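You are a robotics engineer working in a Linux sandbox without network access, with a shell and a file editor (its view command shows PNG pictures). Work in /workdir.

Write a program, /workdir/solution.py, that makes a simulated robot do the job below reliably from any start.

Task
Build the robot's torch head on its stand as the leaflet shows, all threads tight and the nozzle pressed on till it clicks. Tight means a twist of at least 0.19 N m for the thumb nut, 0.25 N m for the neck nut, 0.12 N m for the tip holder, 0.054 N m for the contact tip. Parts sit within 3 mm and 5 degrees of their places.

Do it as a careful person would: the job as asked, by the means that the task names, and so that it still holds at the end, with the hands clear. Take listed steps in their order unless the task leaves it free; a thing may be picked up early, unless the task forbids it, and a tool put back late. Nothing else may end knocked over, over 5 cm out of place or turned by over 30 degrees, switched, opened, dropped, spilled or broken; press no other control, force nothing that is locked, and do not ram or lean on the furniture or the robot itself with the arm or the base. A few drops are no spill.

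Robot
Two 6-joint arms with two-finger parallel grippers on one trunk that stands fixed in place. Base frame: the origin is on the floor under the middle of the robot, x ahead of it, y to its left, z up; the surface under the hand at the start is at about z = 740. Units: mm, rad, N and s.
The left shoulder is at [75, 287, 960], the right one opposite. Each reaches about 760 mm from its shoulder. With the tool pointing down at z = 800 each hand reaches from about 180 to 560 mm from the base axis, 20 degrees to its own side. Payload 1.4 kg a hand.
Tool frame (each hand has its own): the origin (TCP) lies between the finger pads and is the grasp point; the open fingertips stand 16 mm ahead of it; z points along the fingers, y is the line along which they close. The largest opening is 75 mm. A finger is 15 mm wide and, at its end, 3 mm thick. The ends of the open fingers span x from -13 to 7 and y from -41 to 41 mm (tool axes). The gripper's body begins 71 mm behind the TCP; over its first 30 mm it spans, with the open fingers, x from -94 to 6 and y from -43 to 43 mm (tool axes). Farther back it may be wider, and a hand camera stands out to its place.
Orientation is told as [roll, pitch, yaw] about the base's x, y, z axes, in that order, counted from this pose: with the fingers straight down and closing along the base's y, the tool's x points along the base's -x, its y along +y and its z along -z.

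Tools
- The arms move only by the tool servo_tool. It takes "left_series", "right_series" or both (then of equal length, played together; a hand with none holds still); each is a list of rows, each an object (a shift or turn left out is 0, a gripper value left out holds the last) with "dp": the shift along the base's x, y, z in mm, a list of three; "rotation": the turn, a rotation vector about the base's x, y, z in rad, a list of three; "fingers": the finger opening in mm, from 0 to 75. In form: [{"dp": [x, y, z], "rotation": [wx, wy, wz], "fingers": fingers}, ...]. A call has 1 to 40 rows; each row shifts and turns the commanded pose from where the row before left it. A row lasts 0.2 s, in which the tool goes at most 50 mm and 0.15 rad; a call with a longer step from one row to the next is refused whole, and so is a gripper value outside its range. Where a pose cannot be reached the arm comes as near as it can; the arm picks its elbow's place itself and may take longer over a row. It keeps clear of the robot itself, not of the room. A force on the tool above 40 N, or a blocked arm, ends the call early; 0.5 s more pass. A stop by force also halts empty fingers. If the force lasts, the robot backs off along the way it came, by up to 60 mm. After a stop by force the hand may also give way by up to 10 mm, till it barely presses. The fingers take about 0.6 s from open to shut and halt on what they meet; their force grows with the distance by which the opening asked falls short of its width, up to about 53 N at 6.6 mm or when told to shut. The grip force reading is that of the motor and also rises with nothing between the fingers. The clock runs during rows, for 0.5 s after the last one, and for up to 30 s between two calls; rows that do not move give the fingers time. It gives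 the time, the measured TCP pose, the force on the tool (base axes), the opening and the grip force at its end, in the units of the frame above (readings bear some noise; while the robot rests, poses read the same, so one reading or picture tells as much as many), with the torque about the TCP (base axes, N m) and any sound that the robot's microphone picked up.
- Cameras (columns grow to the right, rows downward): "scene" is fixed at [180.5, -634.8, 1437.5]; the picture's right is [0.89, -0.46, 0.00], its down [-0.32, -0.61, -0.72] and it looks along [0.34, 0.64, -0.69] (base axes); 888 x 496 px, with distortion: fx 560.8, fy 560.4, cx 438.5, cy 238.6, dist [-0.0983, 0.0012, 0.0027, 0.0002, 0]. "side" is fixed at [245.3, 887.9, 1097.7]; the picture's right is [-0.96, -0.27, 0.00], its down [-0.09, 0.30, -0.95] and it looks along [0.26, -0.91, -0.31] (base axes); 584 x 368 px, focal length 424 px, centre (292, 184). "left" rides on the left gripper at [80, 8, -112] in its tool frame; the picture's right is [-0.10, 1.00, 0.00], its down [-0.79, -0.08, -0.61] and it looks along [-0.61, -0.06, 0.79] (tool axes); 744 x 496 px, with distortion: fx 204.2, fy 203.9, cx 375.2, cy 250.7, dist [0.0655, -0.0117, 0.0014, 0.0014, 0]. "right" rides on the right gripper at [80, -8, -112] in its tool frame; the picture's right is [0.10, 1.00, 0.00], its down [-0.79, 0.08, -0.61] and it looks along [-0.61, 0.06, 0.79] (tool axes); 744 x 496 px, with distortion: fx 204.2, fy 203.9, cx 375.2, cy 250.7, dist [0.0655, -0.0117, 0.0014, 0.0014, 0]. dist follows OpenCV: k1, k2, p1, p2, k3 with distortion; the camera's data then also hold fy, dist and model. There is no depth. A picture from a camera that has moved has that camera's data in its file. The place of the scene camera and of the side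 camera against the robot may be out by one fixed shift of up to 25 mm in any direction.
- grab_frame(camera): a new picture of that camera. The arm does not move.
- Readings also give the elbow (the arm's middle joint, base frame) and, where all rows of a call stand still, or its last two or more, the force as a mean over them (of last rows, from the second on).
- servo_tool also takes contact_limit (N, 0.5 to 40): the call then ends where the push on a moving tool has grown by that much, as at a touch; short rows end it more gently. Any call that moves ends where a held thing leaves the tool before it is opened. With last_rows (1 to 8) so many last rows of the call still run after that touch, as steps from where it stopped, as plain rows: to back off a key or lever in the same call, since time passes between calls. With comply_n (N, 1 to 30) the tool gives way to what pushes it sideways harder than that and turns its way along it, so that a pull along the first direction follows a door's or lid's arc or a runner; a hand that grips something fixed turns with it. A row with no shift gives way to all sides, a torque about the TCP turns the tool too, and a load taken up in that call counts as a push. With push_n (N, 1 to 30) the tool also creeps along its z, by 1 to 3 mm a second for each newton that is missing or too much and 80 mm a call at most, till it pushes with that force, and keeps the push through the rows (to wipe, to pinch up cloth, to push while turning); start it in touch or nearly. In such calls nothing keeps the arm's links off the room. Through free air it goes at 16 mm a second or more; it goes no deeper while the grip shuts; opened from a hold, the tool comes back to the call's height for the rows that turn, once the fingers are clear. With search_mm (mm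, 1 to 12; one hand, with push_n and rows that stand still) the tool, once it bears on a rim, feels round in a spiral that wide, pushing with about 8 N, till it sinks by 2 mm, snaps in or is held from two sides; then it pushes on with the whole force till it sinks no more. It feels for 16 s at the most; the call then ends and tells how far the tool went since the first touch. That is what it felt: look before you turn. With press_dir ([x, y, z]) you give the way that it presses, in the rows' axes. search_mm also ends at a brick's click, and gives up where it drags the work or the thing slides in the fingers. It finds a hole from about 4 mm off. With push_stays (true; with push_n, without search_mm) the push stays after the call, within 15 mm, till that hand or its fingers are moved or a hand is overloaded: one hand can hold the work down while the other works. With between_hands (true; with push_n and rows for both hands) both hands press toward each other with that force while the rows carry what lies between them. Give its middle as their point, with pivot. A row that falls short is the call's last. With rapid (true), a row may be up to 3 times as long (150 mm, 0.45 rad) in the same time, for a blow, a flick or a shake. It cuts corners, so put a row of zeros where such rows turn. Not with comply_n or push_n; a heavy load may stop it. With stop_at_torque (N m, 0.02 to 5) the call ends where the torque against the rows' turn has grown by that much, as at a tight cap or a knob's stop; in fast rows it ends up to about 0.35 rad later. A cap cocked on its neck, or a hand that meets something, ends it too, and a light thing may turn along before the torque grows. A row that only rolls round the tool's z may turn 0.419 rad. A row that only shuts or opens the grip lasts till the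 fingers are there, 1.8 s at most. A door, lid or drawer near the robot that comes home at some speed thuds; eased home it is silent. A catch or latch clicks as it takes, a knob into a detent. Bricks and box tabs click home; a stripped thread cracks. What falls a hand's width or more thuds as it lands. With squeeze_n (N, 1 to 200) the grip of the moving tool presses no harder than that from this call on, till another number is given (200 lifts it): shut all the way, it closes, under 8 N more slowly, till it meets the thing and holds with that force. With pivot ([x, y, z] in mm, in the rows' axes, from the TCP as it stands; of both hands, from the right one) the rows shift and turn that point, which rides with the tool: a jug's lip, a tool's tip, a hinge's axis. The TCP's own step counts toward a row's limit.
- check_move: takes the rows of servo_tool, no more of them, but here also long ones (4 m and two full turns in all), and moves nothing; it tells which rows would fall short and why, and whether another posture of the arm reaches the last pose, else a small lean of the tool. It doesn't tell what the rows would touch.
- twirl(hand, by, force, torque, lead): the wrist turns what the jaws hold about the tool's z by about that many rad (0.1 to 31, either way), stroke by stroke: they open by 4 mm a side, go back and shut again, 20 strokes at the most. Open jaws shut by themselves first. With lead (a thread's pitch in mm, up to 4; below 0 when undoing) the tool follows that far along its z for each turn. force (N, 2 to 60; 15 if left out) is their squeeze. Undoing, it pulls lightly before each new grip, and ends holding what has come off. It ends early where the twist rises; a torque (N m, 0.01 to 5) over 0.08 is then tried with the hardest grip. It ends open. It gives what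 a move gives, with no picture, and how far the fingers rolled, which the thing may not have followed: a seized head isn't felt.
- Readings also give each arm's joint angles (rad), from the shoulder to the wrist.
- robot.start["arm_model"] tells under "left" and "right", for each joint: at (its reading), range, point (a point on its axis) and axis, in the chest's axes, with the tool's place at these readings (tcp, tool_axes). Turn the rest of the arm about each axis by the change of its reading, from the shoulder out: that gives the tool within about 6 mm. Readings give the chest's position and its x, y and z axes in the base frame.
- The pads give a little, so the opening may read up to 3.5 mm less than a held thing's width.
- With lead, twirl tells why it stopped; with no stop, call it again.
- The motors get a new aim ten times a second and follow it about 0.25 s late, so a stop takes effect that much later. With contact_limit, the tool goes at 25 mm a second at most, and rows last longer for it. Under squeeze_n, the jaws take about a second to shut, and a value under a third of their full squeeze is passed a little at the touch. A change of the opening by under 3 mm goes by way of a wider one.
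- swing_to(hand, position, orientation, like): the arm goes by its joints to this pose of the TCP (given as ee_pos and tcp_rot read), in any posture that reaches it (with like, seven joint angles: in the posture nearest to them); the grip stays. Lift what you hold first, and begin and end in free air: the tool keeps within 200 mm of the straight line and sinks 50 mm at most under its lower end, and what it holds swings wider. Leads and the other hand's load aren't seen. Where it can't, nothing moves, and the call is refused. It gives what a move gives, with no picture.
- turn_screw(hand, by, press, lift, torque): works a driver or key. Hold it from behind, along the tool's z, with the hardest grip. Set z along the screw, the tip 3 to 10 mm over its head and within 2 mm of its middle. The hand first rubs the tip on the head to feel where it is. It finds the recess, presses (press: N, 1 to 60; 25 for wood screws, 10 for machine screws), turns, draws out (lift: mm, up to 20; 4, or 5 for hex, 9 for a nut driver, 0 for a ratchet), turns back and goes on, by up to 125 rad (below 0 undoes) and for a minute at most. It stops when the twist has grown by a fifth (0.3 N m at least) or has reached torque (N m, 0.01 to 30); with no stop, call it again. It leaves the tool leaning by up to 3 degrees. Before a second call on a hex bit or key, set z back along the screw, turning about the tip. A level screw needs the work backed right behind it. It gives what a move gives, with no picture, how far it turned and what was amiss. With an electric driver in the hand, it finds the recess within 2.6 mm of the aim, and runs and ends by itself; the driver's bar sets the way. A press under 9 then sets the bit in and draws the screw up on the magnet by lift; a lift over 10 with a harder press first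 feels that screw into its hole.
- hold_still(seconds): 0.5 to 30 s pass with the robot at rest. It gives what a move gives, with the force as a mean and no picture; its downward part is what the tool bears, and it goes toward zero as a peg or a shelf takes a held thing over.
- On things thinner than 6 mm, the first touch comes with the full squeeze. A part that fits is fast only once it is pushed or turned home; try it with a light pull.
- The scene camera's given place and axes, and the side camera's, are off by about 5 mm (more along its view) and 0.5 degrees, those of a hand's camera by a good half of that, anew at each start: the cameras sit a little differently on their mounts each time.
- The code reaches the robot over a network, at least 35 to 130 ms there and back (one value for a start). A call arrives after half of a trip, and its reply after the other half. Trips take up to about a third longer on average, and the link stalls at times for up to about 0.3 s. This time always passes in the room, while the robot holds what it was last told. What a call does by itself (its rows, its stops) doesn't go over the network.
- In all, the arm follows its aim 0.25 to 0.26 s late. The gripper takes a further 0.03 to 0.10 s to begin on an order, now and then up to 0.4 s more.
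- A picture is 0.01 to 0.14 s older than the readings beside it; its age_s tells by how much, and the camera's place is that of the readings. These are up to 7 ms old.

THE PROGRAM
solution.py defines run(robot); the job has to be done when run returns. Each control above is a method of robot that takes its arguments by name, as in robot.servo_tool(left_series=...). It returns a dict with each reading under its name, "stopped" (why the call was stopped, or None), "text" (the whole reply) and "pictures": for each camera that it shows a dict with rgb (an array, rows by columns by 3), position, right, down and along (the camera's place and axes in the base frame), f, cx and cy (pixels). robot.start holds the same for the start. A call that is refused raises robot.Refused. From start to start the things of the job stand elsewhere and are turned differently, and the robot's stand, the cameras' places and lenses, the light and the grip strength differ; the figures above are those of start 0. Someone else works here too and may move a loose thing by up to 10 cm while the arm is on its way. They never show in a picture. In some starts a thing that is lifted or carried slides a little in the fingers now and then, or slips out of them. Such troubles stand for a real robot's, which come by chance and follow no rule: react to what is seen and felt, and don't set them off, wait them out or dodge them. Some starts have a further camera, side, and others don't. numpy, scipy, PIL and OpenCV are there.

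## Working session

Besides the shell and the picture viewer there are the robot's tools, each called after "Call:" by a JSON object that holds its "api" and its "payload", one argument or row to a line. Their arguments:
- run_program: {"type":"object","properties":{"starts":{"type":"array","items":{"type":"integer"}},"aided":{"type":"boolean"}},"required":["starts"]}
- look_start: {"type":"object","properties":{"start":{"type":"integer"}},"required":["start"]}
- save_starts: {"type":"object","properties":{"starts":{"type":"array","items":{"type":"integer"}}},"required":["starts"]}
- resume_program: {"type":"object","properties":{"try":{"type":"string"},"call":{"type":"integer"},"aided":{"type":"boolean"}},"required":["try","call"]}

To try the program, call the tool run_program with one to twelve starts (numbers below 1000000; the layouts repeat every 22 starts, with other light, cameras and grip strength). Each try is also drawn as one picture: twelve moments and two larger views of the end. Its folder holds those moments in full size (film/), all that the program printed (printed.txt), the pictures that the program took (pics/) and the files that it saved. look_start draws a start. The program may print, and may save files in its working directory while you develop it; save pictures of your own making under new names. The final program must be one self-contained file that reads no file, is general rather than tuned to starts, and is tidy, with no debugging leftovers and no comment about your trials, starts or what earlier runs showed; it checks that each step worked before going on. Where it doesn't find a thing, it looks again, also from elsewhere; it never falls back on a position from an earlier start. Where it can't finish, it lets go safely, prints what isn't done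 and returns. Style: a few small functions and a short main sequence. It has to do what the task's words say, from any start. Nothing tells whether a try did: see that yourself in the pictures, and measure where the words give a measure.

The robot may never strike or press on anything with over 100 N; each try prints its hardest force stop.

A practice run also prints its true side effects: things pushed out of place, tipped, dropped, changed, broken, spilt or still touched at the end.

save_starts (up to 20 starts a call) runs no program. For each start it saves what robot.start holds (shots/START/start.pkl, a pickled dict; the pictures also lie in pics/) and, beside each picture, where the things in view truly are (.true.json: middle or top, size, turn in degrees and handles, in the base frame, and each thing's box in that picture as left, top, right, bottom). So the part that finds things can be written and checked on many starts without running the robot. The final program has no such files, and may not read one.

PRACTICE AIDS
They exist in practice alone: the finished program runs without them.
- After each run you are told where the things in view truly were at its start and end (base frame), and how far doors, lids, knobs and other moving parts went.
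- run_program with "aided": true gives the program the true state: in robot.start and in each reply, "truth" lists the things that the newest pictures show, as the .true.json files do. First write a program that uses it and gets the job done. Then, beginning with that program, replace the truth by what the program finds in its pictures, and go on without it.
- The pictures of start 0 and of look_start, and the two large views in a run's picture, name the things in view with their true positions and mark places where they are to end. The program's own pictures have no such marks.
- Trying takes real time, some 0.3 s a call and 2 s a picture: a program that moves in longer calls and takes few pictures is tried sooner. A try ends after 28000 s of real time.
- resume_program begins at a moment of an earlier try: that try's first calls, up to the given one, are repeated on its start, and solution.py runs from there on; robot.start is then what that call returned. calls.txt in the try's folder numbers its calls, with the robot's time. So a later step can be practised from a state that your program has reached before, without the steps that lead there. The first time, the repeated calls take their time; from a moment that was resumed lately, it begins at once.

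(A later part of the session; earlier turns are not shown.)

View /workdir/v/a.png

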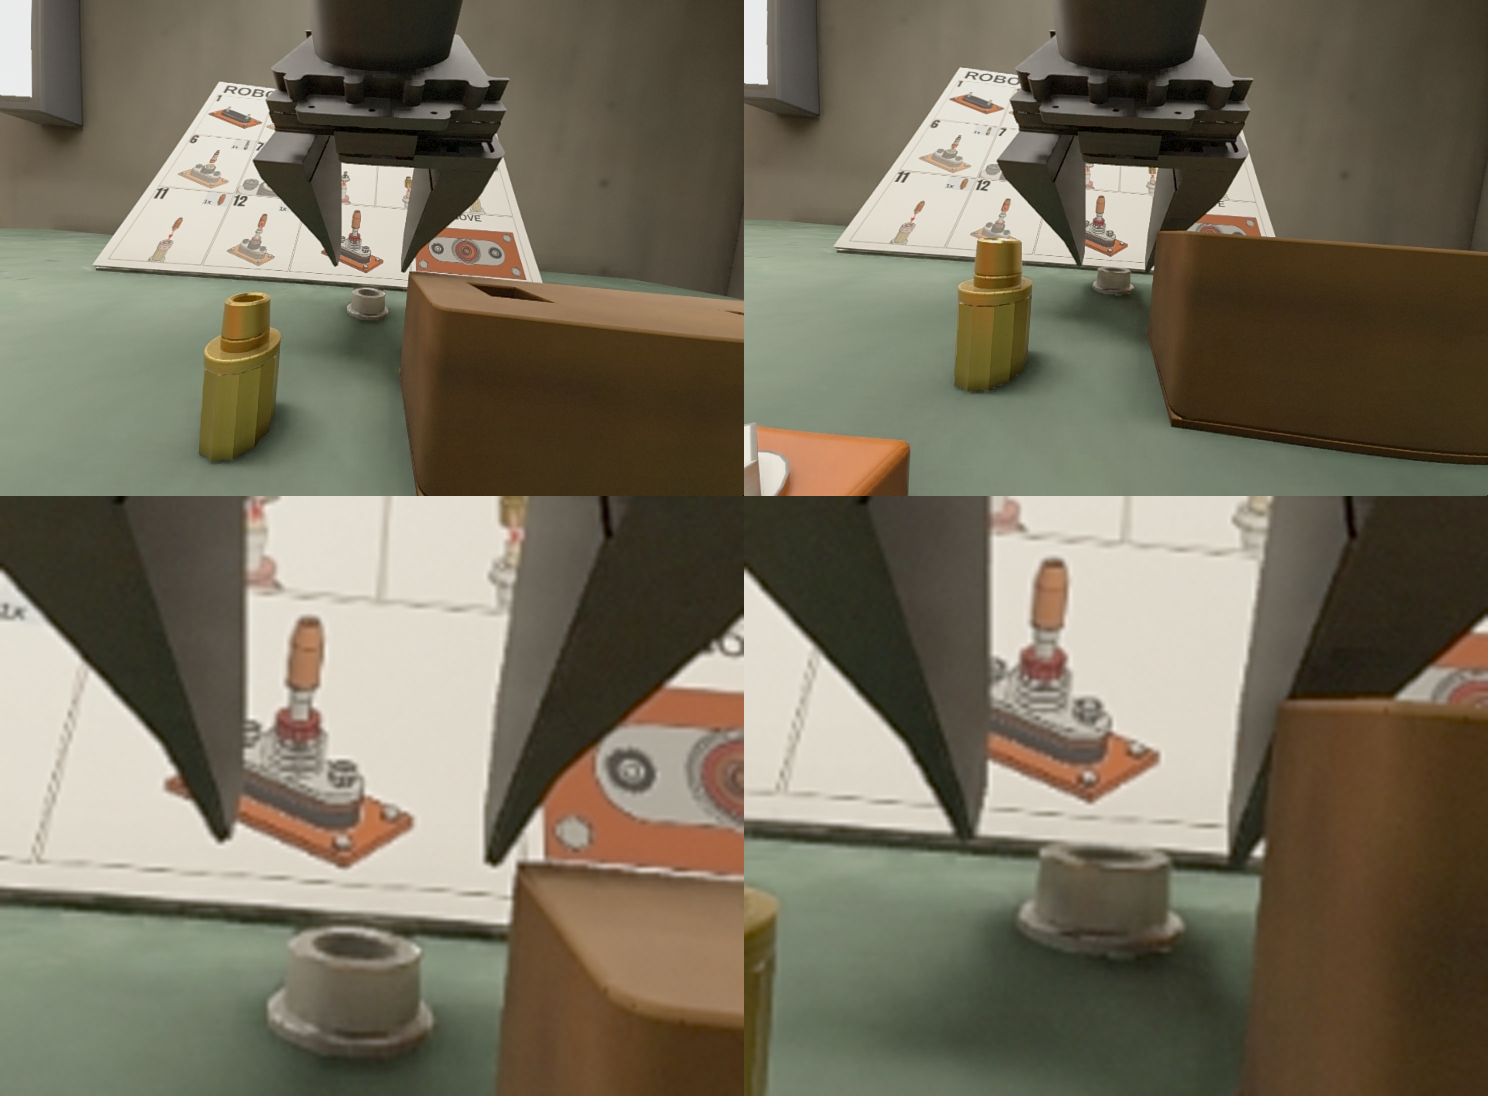

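```bash
cd /workdir && ls && wc -l src/*.py solution.py && cat src/i_handle.py
```

```text
M_005_start0.pkl
M_005_start2.pkl
T_005_start0.pkl
T_005_start2.pkl
X_005_start0.pkl
__pycache__
ba.py
cal.py
clean.py
dims.py
dry.py
ed.py
exp.py
exp2.py
exp_drag.py
exp_drop.py
exp_drop2.py
exp_guard.py
exp_noz.py
exp_short.py
exp_st.py
exp_survey.py
final_v1.py
fitk.py
kin.py
lab.py
lg.sh
lib0.py
lint.py
mask_left.png
mask_right.png
mk.sh
mkstate.py
o1.txt
o2.txt
off.py
pics
pl.sh
plot.py
prof.py
rect.py
runs
sfm.py
shots
show.py
solution.py
src
src_old1
src_old2
src_old3
src_old4
src_old5
src_old6
src_old7
start0
t1.py
t10.py
t11.py
t12.py
t13.py
t2.py
t20.py
t21.py
t22.py
t23.py
t24.py
t25.py
t3.py
t30.py
t31.py
t32.py
t33.py
t34.py
t35.py
t36.py
t37.py
t38.py
t39.py
t4.py
t40.py
t41.py
t42.py
t5.py
t50.py
t51.py
t52.py
t53.py
t54.py
t55.py
t56.py
t57.py
t58.py
t59.py
t6.py
t60.py
t61.py
t62.py
t63.py
t64.py
t65.py
t66.py
t67.py
t68.py
t69.py
t7.py
t70.py
t71.py
t72.py
t73.py
t74.py
t75.py
t8.py
t9.py
top.txt
v
vis.py
   150 src/a_geom.py
   219 src/b_arm.py
   158 src/c_bench.py
   180 src/d_shape.py
    40 src/dev.py
   113 src/e_parts.py
   125 src/f_find.py
   116 src/g_plan.py
   184 src/h_cell.py
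   496 src/i_handle.py
   164 src/j_main.py
  1877 solution.py
  3822 total


# ---------------------------------------------------------------- choosing a grasp

PITCHES = (0.55, 0.45, 0.65, 0.35, 0.75, 0.25, 0.85, 0.15, 0.92, 0.97)
BACK_PITCHES = (-0.1, -0.3, -0.45, -0.57, -0.64)


def grasp_pose(part, yaw, pitch, along=0.0):
    x, y, z = part.at(part.low + 8 + along)
    return grip_pose(np.array([x, y, max(z - 8, part.bottom + 1.5)]), yaw, pitch)


def grasps(cell, arm, part, anywhere):
    """Poses of the tool for taking the part, in groups of one pitch; at its usual hold, or anywhere along it."""
    holds = [0]
    if lying(part.pose):
        yaws = np.arctan2(*part.pose[1][1::-1, 2]) + np.array([0, np.pi])
        holds += [along for along in (-24, 24) if anywhere and -4 < part.low + along < part.height - 14]
    elif part is cell.parts[0]:
        yaws = heading(part.pose) + np.array([0, np.pi])
    else:
        yaws = arm.bearing(part.pose[0]) + np.arange(-1.5, 1.6, 0.25)
    return [[grasp_pose(part, yaw, pitch, along) for yaw in yaws]
            for along in holds for pitch in PITCHES + BACK_PITCHES * int(tilted(part.pose))]


def opening_for(part):
    return part.width + (12 if lying(part.pose) else 21)


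def effort(cell, arm, tool, part, opening, rise):
    """How awkward it is to work on the part with the tool at this pose and so far above it."""
    joints, pitch = [], tool_pitch(tool)
    for pose in (lifted(tool, rise), tool):
        joints.append(arm.reach(pose))
        if joints[-1] is None or joints[-1][3] > 1.5 or abs(pitch) > 1.35:
            return np.inf
    balls = np.vstack([hand_balls(lifted(tool, 3), min(opening, FULL_OPEN)), link_balls(arm, joints[1])])
    spare = min(room(balls, cell.things(part) + [PLATFORM]), headroom(placed(PALM, tool)))
    if min(spare, headroom(balls)) < 2:
        return np.inf
    stretch, lean = 0.35 / min(q[2] for q in joints), max(pitch, 0.15) - 0.55
    return 10 / spare + stretch ** 2 + 3 * lean ** 2 + 0.4 * joints[1][5] ** 2 + cell.whim()


def hidden(cell, arm, tool, part):
    """The share of the part that other things hide from the hand's camera."""
    eye = arm.camera_pose(tool, arm.errors)[0]
    ring = part.width / 2 * np.array([[1, 0, 0], [0, 1, 0], [-1, 0, 0], [0, -1, 0]])
    points = part.pose[0] + np.vstack([ring + UP * part.low, ring + UP * part.height]) @ part.pose[1].T
    rays = points[:, None] + np.linspace(0.05, 0.95, 25)[:, None] * (eye - points)[:, None]
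    blocked = [distance_to(*thing, rays).min(1) < 0 for thing in cell.near(eye, 150, part)]
    return np.mean(np.any([np.zeros(8), *blocked], axis=0))


def placing(cell, arm, part, held, goal, rise):
    """The effort and the pose of the easiest way to set the part at the goal, turned as its shape allows."""
    period = 0 if lying(goal) else part.period
    angles, widest = np.arange(0, 6.2, period or 0.3), 1.9 if period else 1.1
    tools = [attach(attach(goal, standing(0, 0, 0, angle)), inverse(held)) for angle in angles]
    return min(((effort(cell, arm, tool, part, part.width + 10, rise), tool) for tool in tools
                if abs(wrapped(tool_yaw(tool) - arm.bearing(goal[0]))) < widest and abs(tool[1][2, 1]) < 0.16),
               key=first, default=(np.inf, None))


def hover_for(cell, part):
    """How far over its seat the part is clear of what is built."""
    seat = cell.seat(part)[0]
    tops = [other.pose[0][2] + other.height for other in cell.parts
            if other.done and norm((other.pose[0] - seat)[:2]) < 5]
    return max([*tops, TABLE + part.entry]) + 16 - seat[2]


def lift_for(cell, part):
    """How far over its grasp the hand is clear of the part, and the part of what it stands in."""
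    top = cell.seat(part)[0][2] + hover_for(cell, part) if cell.on_torch(part) else TABLE + 54 * bool(part.slot)
    return 2 * part.radius + 15 if tilted(part.pose) else max(top - part.pose[0][2], part.height - part.low + 12)


def plan(cell, part, goal, rise):
    """The easiest grasp that brings the part to the goal: its effort, the arm, and the part's pose in the tool."""
    best, lift = (np.inf, None, None), lift_for(cell, part)
    for arm in cell.arms:
        for tools in grasps(cell, arm, part, lying(goal)):
            takes = [(effort(cell, arm, tool, part, opening_for(part), lift), tool) for tool in tools]
            takes = [(cost + 4 * hidden(cell, arm, tool, part), tool) for cost, tool in takes if cost < best[0]]
            for cost, tool in sorted(takes, key=first)[:None if part.period or lying(part.pose) else 1]:
                if cost < best[0]:
                    held = attach(inverse(tool), part.pose)
                    best = min(best, (cost + placing(cell, arm, part, held, goal, rise)[0], arm, held), key=first)
    return best


def plan_to_seat(cell, part):
    return plan(cell, part, cell.seat(part), hover_for(cell, part))


# ---------------------------------------------------------------- taking and setting down

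def spot(cell, arm, part, slack, lift=0.0, least=0.35):
    """Looks at a resting part and corrects its pose."""
    view, spread = cell.see(arm), pose_leeway(part, part.pose, slack, lift)
    pose, score = fitted(*part.thing, [view], spread, others=cell.near(part.pose[0], 150, part))
    note("spot", [view], [(part.shape, pose)], None, score, gap(part.pose, pose))
    if score < least:
        raise Trouble(f"the {part.name} is not where it was")
    part.pose = pose


def take(cell, part, arm, held):
    """Grips the part so that it has this pose in the tool, and lifts it."""
    rise = lift_for(cell, part)
    say("take", part.name, arm.side, tool_yaw(attach(part.pose, inverse(held))), tool_pitch(attach(part.pose, inverse(held))), tool_pitch(inverse(held)))
    cell.park(cell.other(arm))
    cell.travel(arm, lifted(attach(part.pose, inverse(held)), rise), fingers=opening_for(part))
    spot(cell, arm, part, 4, least=0.45)
    arm.settle(lifted(attach(part.pose, inverse(held)), 7), within=2, tries=2)
    spot(cell, arm, part, 1)
    arm.held = held
    sink(arm, part.pose[0][:2], part.pose[0][2], part.pose[0][2] - 2)
    say("at grasp", arm.foot - part.pose[0])
    arm.grip(0)
    say("opening", arm.opening, arm.read("grasp_force"))
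    least, most = (2, 2 * part.radius) if tilted(part.pose) else (part.width - 4, part.width)
    if not least < arm.opening < most + 2:
        raise Trouble(f"the fingers missed the {part.name}")
    spot(cell, arm, part, 1, least=0)
    if lying(part.pose):
        part.pose = turned(part.pose, tool_yaw(arm.pose) - tool_yaw(attach(part.pose, inverse(held))), arm.pose[0])
    arm.holds, arm.held, arm.width, part.pose = part, attach(inverse(arm.pose), part.pose), arm.opening, None
    rise_by(arm, rise, 0)


def let_go(arm):
    part, arm.holds = arm.holds, None
    arm.grip(part.width + 10)


def rise_by(arm, height, margin=0.7):
    """Goes straight up, as far as the arm reaches."""
    poses = line(arm.pose, lifted(arm.pose, height), 5, 1)
    arm.follow(itertools.takewhile(lambda pose: arm.reach(pose, margin) is not None, poses))


def leave(arm, part):
    """Raises the open fingers over the part."""
    rise_by(arm, max(part.top + 12 - fingertip(arm.pose)[2], 5))


def sink(arm, axis, floor, rim, press=7.0):
    """Lowers the foot along an upright line till it is at the floor, is borne by something or slides off the line.

    It goes slowly near the height of the rim, most of all while it is not yet over the line. Tells whether it got down.
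    """
    lag, aside = 0.0, np.zeros(2)
    for _ in range(40):
        miss, height = axis - arm.foot[:2], arm.foot[2]
        if height < floor + 0.7 or lag > press or height < rim + 1 and norm(miss) > 3.2:
            break
        drop = 1 if 1 < height - rim < 5 and norm(miss) > 0.9 else 2 if abs(height - rim) < 6 or lag > 3.5 else 4
        drop = min(drop, height - floor + 0.3)
        shift = np.clip(aside + 0.8 * miss * (norm(miss) > (0.7 if height < rim - 3 else 0.2)), -5, 5) - aside
        aside += shift
        if arm.nudge(shift, drop):
            break
        lag = max(0.0, lag + drop - height + arm.foot[2])
        state(arm, standing(*axis, rim, heading(attach(arm.pose, arm.held))), f"sink {lag:.1f}")
    return arm.foot[2] < floor + 0.7


def lower(cell, arm, watcher, goal, point):
    """Lowers the held part to the goal. Where it meets a rim, it rises and aims anew, each time a little elsewhere.

    It aims slightly short, since a part that bears on a rim slides away from the arm's base.
    """
    part, rim, start = arm.holds, point[2], max(point[2] + 11, arm.foot[2] - 11)
    for attempt in range(10):
        aside = 0.3 * np.sqrt(max(attempt - 1, 0)) * turn(UP * 2.4 * attempt)[:, 0]
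        axis = (goal[0] + aside - 0.35 * arm.outward(point))[:2]
        if attempt:
            rise_by(arm, rim + 14 - arm.foot[2])
            cell.gauge(arm, point, watcher)
        arm.go(attach((np.r_[axis, rim + 9 if attempt else start], goal[1]), inverse(arm.held)), mm=6)
        for height in (5.5, 3):
            if not sink(arm, axis, rim + height, rim):
                break
            cell.gauge(arm, point, watcher)
            state(arm, (np.r_[axis, rim], goal[1]), "gauged")
        else:
            sink(arm, axis, goal[0][2] - 3, rim, 7 + 0.6 * attempt)
        arm.relax()
        cell.gauge(arm, point, watcher)
        state(arm, goal, "blocked")
        entering = part.at(np.clip(point[2] - arm.foot[2], 0, part.height), pose=attach(arm.pose, arm.held))
        rim = arm.foot[2] if norm((entering - point)[:2]) < 3 else max(arm.foot[2], point[2])
        if rim < goal[0][2] + min(3, 0.55 * (point[2] - goal[0][2])):
            return
    raise Trouble(f"the {part.name} does not go on")


def put(cell, arm):
    """Sets the held part on the torch, as far as it goes without turning or pressing."""
    part = arm.holds
    seat, rise = cell.seat(part), hover_for(cell, part)
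    cost, tool = placing(cell, arm, part, arm.held, seat, rise)
    if cost == np.inf:
        raise Trouble(f"no way to bring the {part.name} to its place")
    seat, entry = attach(tool, arm.held), part.entry - part.seat
    point = seat[0] + UP * entry
    cell.park(cell.other(arm))
    cell.travel(arm, lifted(tool, rise))
    watcher = cell.watch(arm, [lifted(tool, entry + 3), lifted(tool, rise), tool], point)
    say("watcher", watcher and watcher.pose[0], "worker", tool_yaw(tool))
    cell.gauge(arm, point, watcher, anew=True)
    state(arm, seat, "gauged")
    lower(cell, arm, watcher, lifted(seat, part.free), point)
    cell.park(cell.other(arm))
    part.pose = standing(*seat[0][:2], arm.foot[2], heading(attach(arm.pose, arm.held)))
    if part.lead:
        start_thread(cell, arm)
    else:
        let_go(arm)
    leave(arm, part)
    return arm


def free_places(cell, part):
    """Poses on the bench where the part would have room, upright or on its side; for a fallen one, close to an arm."""
    sites = np.array([(x, y, TABLE + 4) for x in range(260, 620, 30) for y in range(-390, 420, 30)], float)
    spare = np.min([distance_to(*thing, sites) for thing in cell.things(part) + [PLATFORM]], axis=0)
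    fallen = part.pose is not None and tilted(part.pose)
    sides = [*filter(lying, part.rests())] if fallen or part.pose is None else []
    for rest in [*sides, HOME] if part.slot else [HOME, *sides]:
        handy = [(300, 230), (300, -230)] if fallen or lying(rest) else [cell.stand.pose[0][:2] * [1, 0.5] - [110, 0]]
        roomy = sites[spare > part.size(rest) + 30, :2]
        for x, y in roomy[cdist(roomy, handy).min(1).argsort()[:40:3]]:
            for yaw in np.arange(0, 6.2 if lying(rest) else part.period or 0.01, 0.78):
                yield attach(standing(x, y, TABLE, yaw), rest)


def set_down(cell, arm, goals):
    """Sets the held part on the bench, at the first of the goals that the hand can reach."""
    part = arm.holds
    for goal in goals:
        cost, tool = placing(cell, arm, part, arm.held, lifted(goal, 4), 21)
        if cost < np.inf and (path := cell.route(arm, lifted(tool, 21), arm.opening, 30)):
            cell.run(arm, path)
            cell.see(arm)
            arm.go(lifted(tool, 4), mm=6)
            sink(arm, goal[0][:2], goal[0][2] - 2, goal[0][2])
            arm.relax()
            part.pose = np.r_[arm.foot[:2], goal[0][2]], attach(tool, arm.held)[1]
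            let_go(arm)
            return leave(arm, part)
    raise Trouble(f"no place to set the {part.name} down")


def touching(arm, point, pitch, roll):
    """The tool's pose with the shut fingertips at the point."""
    axes = tool_axes(arm.bearing(point), pitch) @ turn(UP * roll)
    return point - np.r_[(axes @ [1, 0, 16])[:2], fingertip((np.zeros(3), axes))[2]], axes


def plan_drag(cell, part):
    """The arm and the tool's first and last pose on the part, to draw the plate by an end, others by the far rim."""
    overs = (9, 5, 0, -5) if lying(part.pose) else (9, 5, 0)
    spots = [(-45, 7), (45, 7)] if part is cell.parts[0] else [(0, max(part.radius + over, 4)) for over in overs]
    leans = [*itertools.product(np.arange(0.45, 1, 0.15), [0]),
             *itertools.product(np.arange(1.15, 1.26, 0.03), (1.57, -1.57))]
    options = []
    for arm, (end, beyond), (pitch, roll) in itertools.product(cell.arms, spots, leans):
        middle = np.r_[part.at(part.height / 2, end)[:2], part.top]
        out = arm.outward(middle)
        tools = [touching(arm, middle + (beyond - by) * out, pitch - 0.0025 * by * abs(roll), roll)
                 for by in (0, 3, 30, 65)]
        cost = sum(effort(cell, arm, tool, part, 0, 6) for tool in tools[1:]) + 25 * pitch - 1.5 * beyond
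        cost += 40 / max(room(shape_balls(part.shape, shifted(part.pose, -40 * out)), cell.things(part)), 1)
        options.append((cost + norm(middle - arm.chain.base) / 15, arm, tools[0], tools[-1], (pitch, beyond)))
    cost, arm, *tools, info = min(options, key=first)
    say("drag", arm.side, cost, *info)
    if cost == np.inf:
        raise Trouble(f"the {part.name} is out of reach")
    return arm, *(attach(inverse(part.pose), tool) for tool in tools)


def drag(cell, part):
    """Bears on the part with the shut fingertips and draws it toward the arm."""
    arm, start, end = plan_drag(cell, part)
    out, depth = arm.outward(part.pose[0]), 6 if part is cell.parts[0] else 15
    cell.park(cell.other(arm))
    cell.travel(arm, shifted(attach(part.pose, start), 45 * UP - 30 * out), fingers=0)
    for height in (20, 6):
        spot(cell, arm, part, 4, least=0.42)
        above = line(lifted(attach(part.pose, start), height), arm.pose, 1, 1)
        arm.settle(next(pose for pose in above if arm.reach(pose, 0.2) is not None), tries=2)
    start = shifted(attach(part.pose, start), -depth * (UP + 0.45 * out))
    end = lifted(attach(part.pose, end), -min(depth, 10))
    arm.go(start, mm=3)
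    say("pressing", fingertip(arm.pose) - part.at(part.height), arm.read("wrist_force"))
    arm.follow(line(start, end, 2.5, 1))
    say("dragged", fingertip(arm.pose) - part.at(part.height), arm.read("wrist_force"))
    rise_by(arm, 35)


def bring_nearer(cell, part):
    """Moves a part to where a grasp can bring it to the torch; one that stands on its head is laid on its side."""
    here, best = part.pose, (np.inf, None, None, None)
    for goal in [goal for goal in free_places(cell, part) if lying(goal) or not part.slot]:
        cost, arm, held = plan(cell, part, goal, 25)
        if cost < best[0] and (lying(here) or not tilted(here)):
            part.pose = goal
            cost, part.pose = cost + plan_to_seat(cell, part)[0], here
        best = min(best, (cost, arm, held, goal), key=first)
        if best[0] < 4:
            break
    _, arm, held, goal = best
    say("nearer", best[0], goal and goal[0])
    if arm:
        take(cell, part, arm, held)
        set_down(cell, arm, [goal, *free_places(cell, part)])
    else:
        drag(cell, part)
    if not arm or lying(part.pose):
        survey(cell)


def find_roll(cell, arm):
    """Finds how the square end of the held part is turned about the part's axis."""
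    view = cell.gauge(arm, arm.foot, None)
    shape, pose = arm.load(arm.pose)[0]
    rolls = [standing(0, 0, 0, angle) for angle in np.arange(0, arm.holds.period, 0.05)]
    scores = [fitted(shape[:1], attach(pose, roll), [view], leeway(0.5, 0.5, 0.5), others=[(shape[1:], pose)])[1]
              for roll in rolls]
    say("roll", np.round(scores, 2))
    arm.held = attach(arm.held, rolls[ndimage.gaussian_filter1d(scores, 1, mode="wrap").argmax()])


def fetch(cell, part):
    """Picks the part up with a grasp that suits its place on the torch; tells the arm."""
    for _ in range(5):
        if part.pose is None:
            raise Trouble(f"the {part.name} is not to be seen")
        (cost, arm, held), lay = plan_to_seat(cell, part), tilted(part.pose)
        say("plan", cost)
        if arm:
            take(cell, part, arm, held)
            if lay and part.period:
                find_roll(cell, arm)
            return arm
        bring_nearer(cell, part)
    raise Trouble(f"no grasp for the {part.name}")


# ---------------------------------------------------------------- turning and pressing home

def sweep(cell, arm, part, tool):
    """The widest run of turns about the part that the tool can make, as its clockwise and its other end."""
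    angles, things, free = np.arange(-2.2, 2.25, 0.1), cell.near(part.pose[0], 250, part), []
    for angle in angles:
        pose = turned(tool, angle, part.pose[0])
        q = arm.reach(pose)
        hand = hand_balls(lifted(pose, 2), part.width + 11)
        free.append(q is not None and q[2] > 0.45 and room(np.vstack([hand, link_balls(arm, q)]), things, 3) > 2)
    runs, count = ndimage.label(free)
    return max((angles[runs == i + 1][[0, -1]] for i in range(count)), key=np.ptp, default=np.zeros(2))


def start_thread(cell, arm):
    """Gives the held part its first turn, lets it go and turns back."""
    tool, axis = arm.pose, arm.foot
    clockwise, other = sweep(cell, arm, arm.holds, tool)
    angle = min(0, clockwise) if other > -0.25 else 0
    arm.follow(arc(lifted(tool, -2), axis, angle), wait=1, stop_at_torque=0.3)
    angle = wrapped(tool_yaw(arm.pose) - tool_yaw(tool))
    let_go(arm)
    arm.follow(arc(turned(tool, angle, axis), axis, -angle))


def close_in(cell, arm, part, yaw, pitch):
    """Brings the open fingers to both sides of a part on the torch."""
    cell.park(cell.other(arm))
    cell.travel(arm, lifted(grasp_pose(part, yaw, pitch), part.height - part.low + 10), fingers=part.width + 16)
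    spot(cell, arm, part, 0 if part.lead else 1, 2.5)
    arm.settle(grasp_pose(part, yaw, pitch))
    arm.grip(part.width + 10)


def measure(cell, arm, part, lift):
    """How far over its seat the part stands, measured against what is round it."""
    view, things, seat = cell.see(arm), cell.near(part.pose[0], 45, part), cell.seat(part)[0]
    cell.register(view, part.pose[0], things, [part.thing])
    pose, score = fitted(*part.thing, [view], leeway(0, 0, lift), others=things)
    note("measure", [view], [(part.shape, pose), *things], (pose[0], 45), score, [*(pose[0] - seat), 0, 0, 0])
    if score < 0.47:
        raise Trouble(f"the {part.name} is not on the torch")
    part.pose = pose
    return pose[0][2] - seat[2]


def stroke(arm, part, pitch, yaw, angle):
    """Turns the part clockwise from this yaw; tells whether it was too tight for that."""
    axis, tool = part.pose[0], grasp_pose(part, yaw, pitch)
    arm.settle(tool, within=1.5, tries=2)
    arm.grip(0, squeeze=part.squeeze)
    if abs(arm.opening - part.width) > 4.5:
        raise Trouble(f"the fingers missed the {part.name}")
    stopped = arm.follow(arc(lifted(tool, -0.5), axis, -angle, angle * part.lead / 2 / np.pi), wait=0,
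                         stop_at_torque=1.4 * part.tight)
    say("stroke", angle, arm.opening, arm.read("grasp_force"), arm.read("ft_torque")[2], arm.read("wrist_force"), yaw - tool_yaw(arm.pose))
    arm.grip(part.width + 11)
    return bool(stopped) and "torque" in stopped


def swivel(arm, part, pitch, yaw):
    """Turns the open hand about the part to this yaw."""
    now = tool_yaw(arm.pose)
    arm.follow(arc(grasp_pose(part, now, pitch), part.pose[0], yaw - now), wait=2)


def screw(cell, part):
    """Turns the part down, stroke by stroke, till three in a row end at more than the twist that it needs."""
    seat, options = cell.seat(part)[0], []
    for arm, pitch in itertools.product(cell.arms, (0.35, 0.5, 0.65, 0.8)):
        yaws = arm.bearing(seat) + sweep(cell, arm, part, grasp_pose(part, arm.bearing(seat), pitch))
        above = lifted(grasp_pose(part, yaws.mean(), pitch), part.height - part.low + 10)
        if np.ptp(yaws) > 0.45 and arm.reach(above) is not None:
            merit = np.ptp(yaws) - 0.5 * abs(pitch - 0.55) - 0.2 * cell.whim()
            options.append((merit, arm, pitch, yaws.mean(), np.ptp(yaws)))
    if not options:
        raise Trouble(f"no way to turn the {part.name}")
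    _, arm, pitch, middle, widest = max(options, key=first)
    say("screw", arm.side, pitch, middle, widest)
    close_in(cell, arm, part, middle, pitch)
    heights, stalls, angle = [measure(cell, arm, part, 2.5)], 0, widest
    while stalls < 3 and len(heights) < 70 and (len(heights) < 9 or heights[-9] - heights[-1] > 0.4):
        swivel(arm, part, pitch, middle + angle / 2)
        stalls = stalls + 1 if stroke(arm, part, pitch, middle + angle / 2, angle) else 0
        swivel(arm, part, pitch, middle)
        heights.append(measure(cell, arm, part, 0.6))
        slowed = heights[-1] < 1.5 and heights[-2] - heights[-1] < 0.06 * part.lead * angle
        angle = min(widest, 1.0) if stalls or slowed else widest
    leave(arm, part)
    if heights[-1] > 2:
        raise Trouble(f"the {part.name} does not turn down")
    return arm


def leaning(cell, arm, watcher, part):
    """Looks from two sides at a part on the torch; tells the turn that would set it upright."""
    views, seat = [cell.see(hand) for hand in (arm, watcher) if hand], cell.seat(part)
    spread, things = leeway(0.7, 0.7, 3.5, 0.03, 0.03), cell.near(seat[0], 60, part)
    part.pose, score = fitted(part.shape, lifted(seat, part.free / 2), views, spread, others=things)
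    note("lean", views, [part.thing], None, score, np.r_[part.pose[0] - cell.seat(part)[0], part.pose[1][:, 2] * [1, 1, 0]])
    if score < 0.5:
        raise Trouble(f"the {part.name} is not on the torch")
    return np.cross(part.pose[1][:, 2], UP)


def bear_down(cell, arm, watcher, part):
    """Grips the part, keeps it upright and presses till it is home, clicks or is borne. Tells how far it then leans."""
    clicks = cell.clicks
    arm.grip(0)
    for step in range(17):
        swing = leaning(cell, arm, watcher, part)
        home = part.pose[0][2] < TABLE + part.seat + 2 and (clicks or not part.free)
        if step > 2 and home or arm.push(part.pose[0], 0.6 * swing, 2.5 * (step > 2)):
            break
        say("press", arm.read("wrist_force"))
        if cell.clicks > clicks or arm.read("wrist_force")[2] > 32:
            break
    arm.relax()
    arm.grip(part.width + 10)
    return norm(leaning(cell, arm, watcher, part))


def press(cell, part):
    """Presses the part home, with the fingers as steep as they reach."""
    seat, rise = cell.seat(part)[0], part.height - part.low + 10
    tools = [(arm, pitch, grasp_pose(part, arm.bearing(seat), pitch)) for arm in cell.arms for pitch in PITCHES]
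    _, arm, pitch = min(((effort(cell, arm, tool, part, part.width + 16, rise) + 10 * pitch, arm, pitch)
                         for arm, pitch, tool in tools), key=first)
    close_in(cell, arm, part, arm.bearing(seat), pitch)
    watcher = cell.watch(arm, [arm.pose], part.pose[0])
    for _ in range(3):
        if (lean := bear_down(cell, arm, watcher, part)) < 0.026:
            break
        arm.settle(grasp_pose(part, arm.bearing(seat), pitch))
    cell.park(cell.other(arm))
    leave(arm, part)
    if part.free and not cell.clicks:
        raise Trouble(f"the {part.name} has not clicked")
    if lean > 0.055:
        raise Trouble(f"the {part.name} leans")
    part.pose = standing(*seat, heading(part.pose))
    return arm
```

```bash
cd /workdir; cat src/j_main.py
```

```text
# ---------------------------------------------------------------- looking over the bench

# Poses of the left hand (x, y, z, yaw, pitch) from which its camera covers its half of the bench.
OUTLOOKS = [(300, 480, 990, 0.5, -0.1), (470, 540, 950, 1.0, 0.25), (600, 480, 930, -0.2, 0.7),
            (510, 330, 930, 0.7, 0.1), (430, 380, 920, -0.8, 0.7), (340, 250, 990, -0.2, -0.05),
            (330, 90, 930, -1.3, 0.15), (470, 110, 940, 0.3, 0.15), (570, 60, 930, -0.7, 0.65),
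            (540, 230, 930, -1.0, 0.25)]


def look_round(cell, elsewhere):
    """Pictures of the whole bench, from the usual outlooks or from others round them."""
    views = []
    for arm in cell.arms:
        cell.park(cell.other(arm))
        for outlook in OUTLOOKS:
            choices = cell.dice.normal(outlook, [50, 50, 15, 0.5, 0.15], (12, 5)) if elsewhere else [outlook]
            for x, y, z, yaw, pitch in choices:
                pose = np.array([x, arm.sign * y, z]), tool_axes(arm.sign * yaw, pitch)
                q = arm.reach(pose, 0.5)
                roomy = q is not None and cell.gaps(arm, FULL_OPEN)(q)[1] > 20
                if roomy and (path := cell.route(arm, pose, FULL_OPEN, 20)):
                    cell.run(arm, path)
                    views.append(cell.see(arm))
                    break
    return views


def guesses_for(cell, part, volume):
    """Where the part may be: in its slot, resting in any way on the bench or the rack, or on the torch."""
    floors = [(0, None)]
    if cell.rack.pose is not None:
        floors.append((cell.rack.height, cell.rack))
        if part.slot:
            yield from (attach(cell.rack.pose, standing(way * part.slot[0], 0, part.slot[1])) for way in (1, -1))
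    for floor, support in floors:
        things = cell.things(support) + [PLATFORM]
        spare = np.min([distance_to(*thing, SITES + (floor + 4) * UP) for thing in things], axis=0)
        borne = distance_to(*support.thing, SITES + 9 * UP) < 0 if support else bench_top(volume)
        free = borne & (spare > max(part.width / 2 - 2, 5))
        for rest in [HOME, *part.rests()]:
            yield from likely_poses(part, lifted(rest, floor), volume, free, 3 if support or tilted(rest) else 8)
    if part is cell.next_part and cell.stand.done:
        yield from (lifted(cell.seat(part), z) for z in np.arange(0, part.entry - part.seat + 3, 4))


def find_all(cell, views):
    """Finds every thing that is not yet on the torch; the one being worked on is sought most closely."""
    handled = cell.next_part if cell.stand.done else None
    before = {part: [] if part.pose is None else [part.pose] for part in cell.all[1:] if not part.done}
    for part in before:
        part.pose = None
    for part in before:
        if part is not handled and before[part]:
            part.pose = confirm(part, before[part], views, cell.things(), 0.55)
    volume = colour_volume(views, cell.things(cell.leaflet))
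    cell.leaflet.pose = leaflet_pose(volume)
    for part in sorted(before, key=lambda part: (part is handled, -part.radius)):
        if part.pose is None:
            guesses = itertools.chain(before[part], guesses_for(cell, part, volume))
            part.pose = confirm(part, guesses, views, cell.things(), 1 if part is handled else 0.55)
    cell.stand.done = cell.stand.pose is not None


def survey(cell):
    """Looks over the bench, again from elsewhere if a thing is missing. The first look also measures the arms."""
    views = look_round(cell, False)
    if cell.bench is None:
        views = calibrate(cell.arms, views)
        cell.bench = Bench(views)
    note("survey", views, [])
    find_all(cell, views)
    if any(part.pose is None for part in cell.all):
        views += look_round(cell, True)
        note("survey2", views, [])
        find_all(cell, views)


# ---------------------------------------------------------------- the job

def check(cell, arm, part):
    """Looks whether the part sits in its place."""
    seat = cell.seat(part)
    spot(cell, arm, part, 0.5, 1.2, least=0.47)
    miss = gap(seat, part.pose)
    say("rests", part.name, miss)
    if norm(miss[:2]) > 3.5 or abs(miss[2]) > 3.5:
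        raise Trouble(f"the {part.name} is {norm(miss[:3]):.0f} mm from its place")
    part.pose, part.done = lifted(part.pose, -miss[2]) if part.period else seat, True


def fit_part(cell, part):
    """Takes the part from wherever it is now to its place, and makes it fast."""
    arm = next((arm for arm in cell.arms if arm.holds), None)
    if not cell.stand.done or arm is None and part.pose is None:
        raise Trouble(f"the {part.name if cell.stand.done else 'stand'} is not to be seen")
    if arm or not cell.on_torch(part) or part.pose[0][2] > TABLE + part.seat + part.free + 3:
        arm = put(cell, arm or fetch(cell, part))
    if part.lead:
        arm = screw(cell, part)
    elif part.free or arm is None:
        arm = press(cell, part)
    check(cell, arm, part)


def back_off(cell):
    """Opens empty fingers and raises both hands from whatever they were at."""
    for arm in cell.arms:
        arm.relax()
        if not arm.holds:
            arm.grip(arm.opening + 10)
        if arm.pose[0][2] < TABLE + 240:
            part = arm.holds
            rise_by(arm, max(cell.seat(part)[0][2] + hover_for(cell, part) - arm.foot[2], 20) if part else 40)


def recover(cell, failures):
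    """Gets ready for another attempt: a held part is first tried again as it is, then set down and found anew."""
    back_off(cell)
    for arm in cell.arms:
        if arm.holds and failures % (4 if arm.holds.slot else 2) == 0:
            cell.park(cell.other(arm))
            set_down(cell, arm, free_places(cell, arm.holds))
    if not any(arm.holds for arm in cell.arms):
        survey(cell)


def install(cell, part):
    """Tries the part, each time a little otherwise, till it is in place; tells whether it is."""
    for attempt in range(8):
        cell.daring = 1.5 * bool(attempt)
        try:
            if attempt or cell.bench is None:
                recover(cell, attempt)
            fit_part(cell, part)
            return True
        except Exception as trouble:
            print(f"Fitting the {part.name}: {trouble}")
            say("TROUBLE", trouble if isinstance(trouble, Trouble) else traceback.format_exc())
    return False


def clear_hands(cell):
    """Lets go of what is unfinished, sets down what is held and takes both hands away."""
    for arm in sorted(cell.arms, key=lambda arm: arm.holds is not None):
        try:
            if not cell.parts[-1].done:
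                back_off(cell)
            if arm.holds:
                set_down(cell, arm, free_places(cell, arm.holds))
            cell.park(arm)
        except Exception as trouble:
            print(f"Clearing the {arm.side} hand: {trouble}")


def run(robot):
    cell = Cell(robot)
    for part in cell.parts:
        if not install(cell, part):
            break
    clear_hands(cell)
    missing = [part.name for part in cell.parts if not part.done]
    print("Not done: " + ", ".join(missing) if missing else "The torch head is built.")
```

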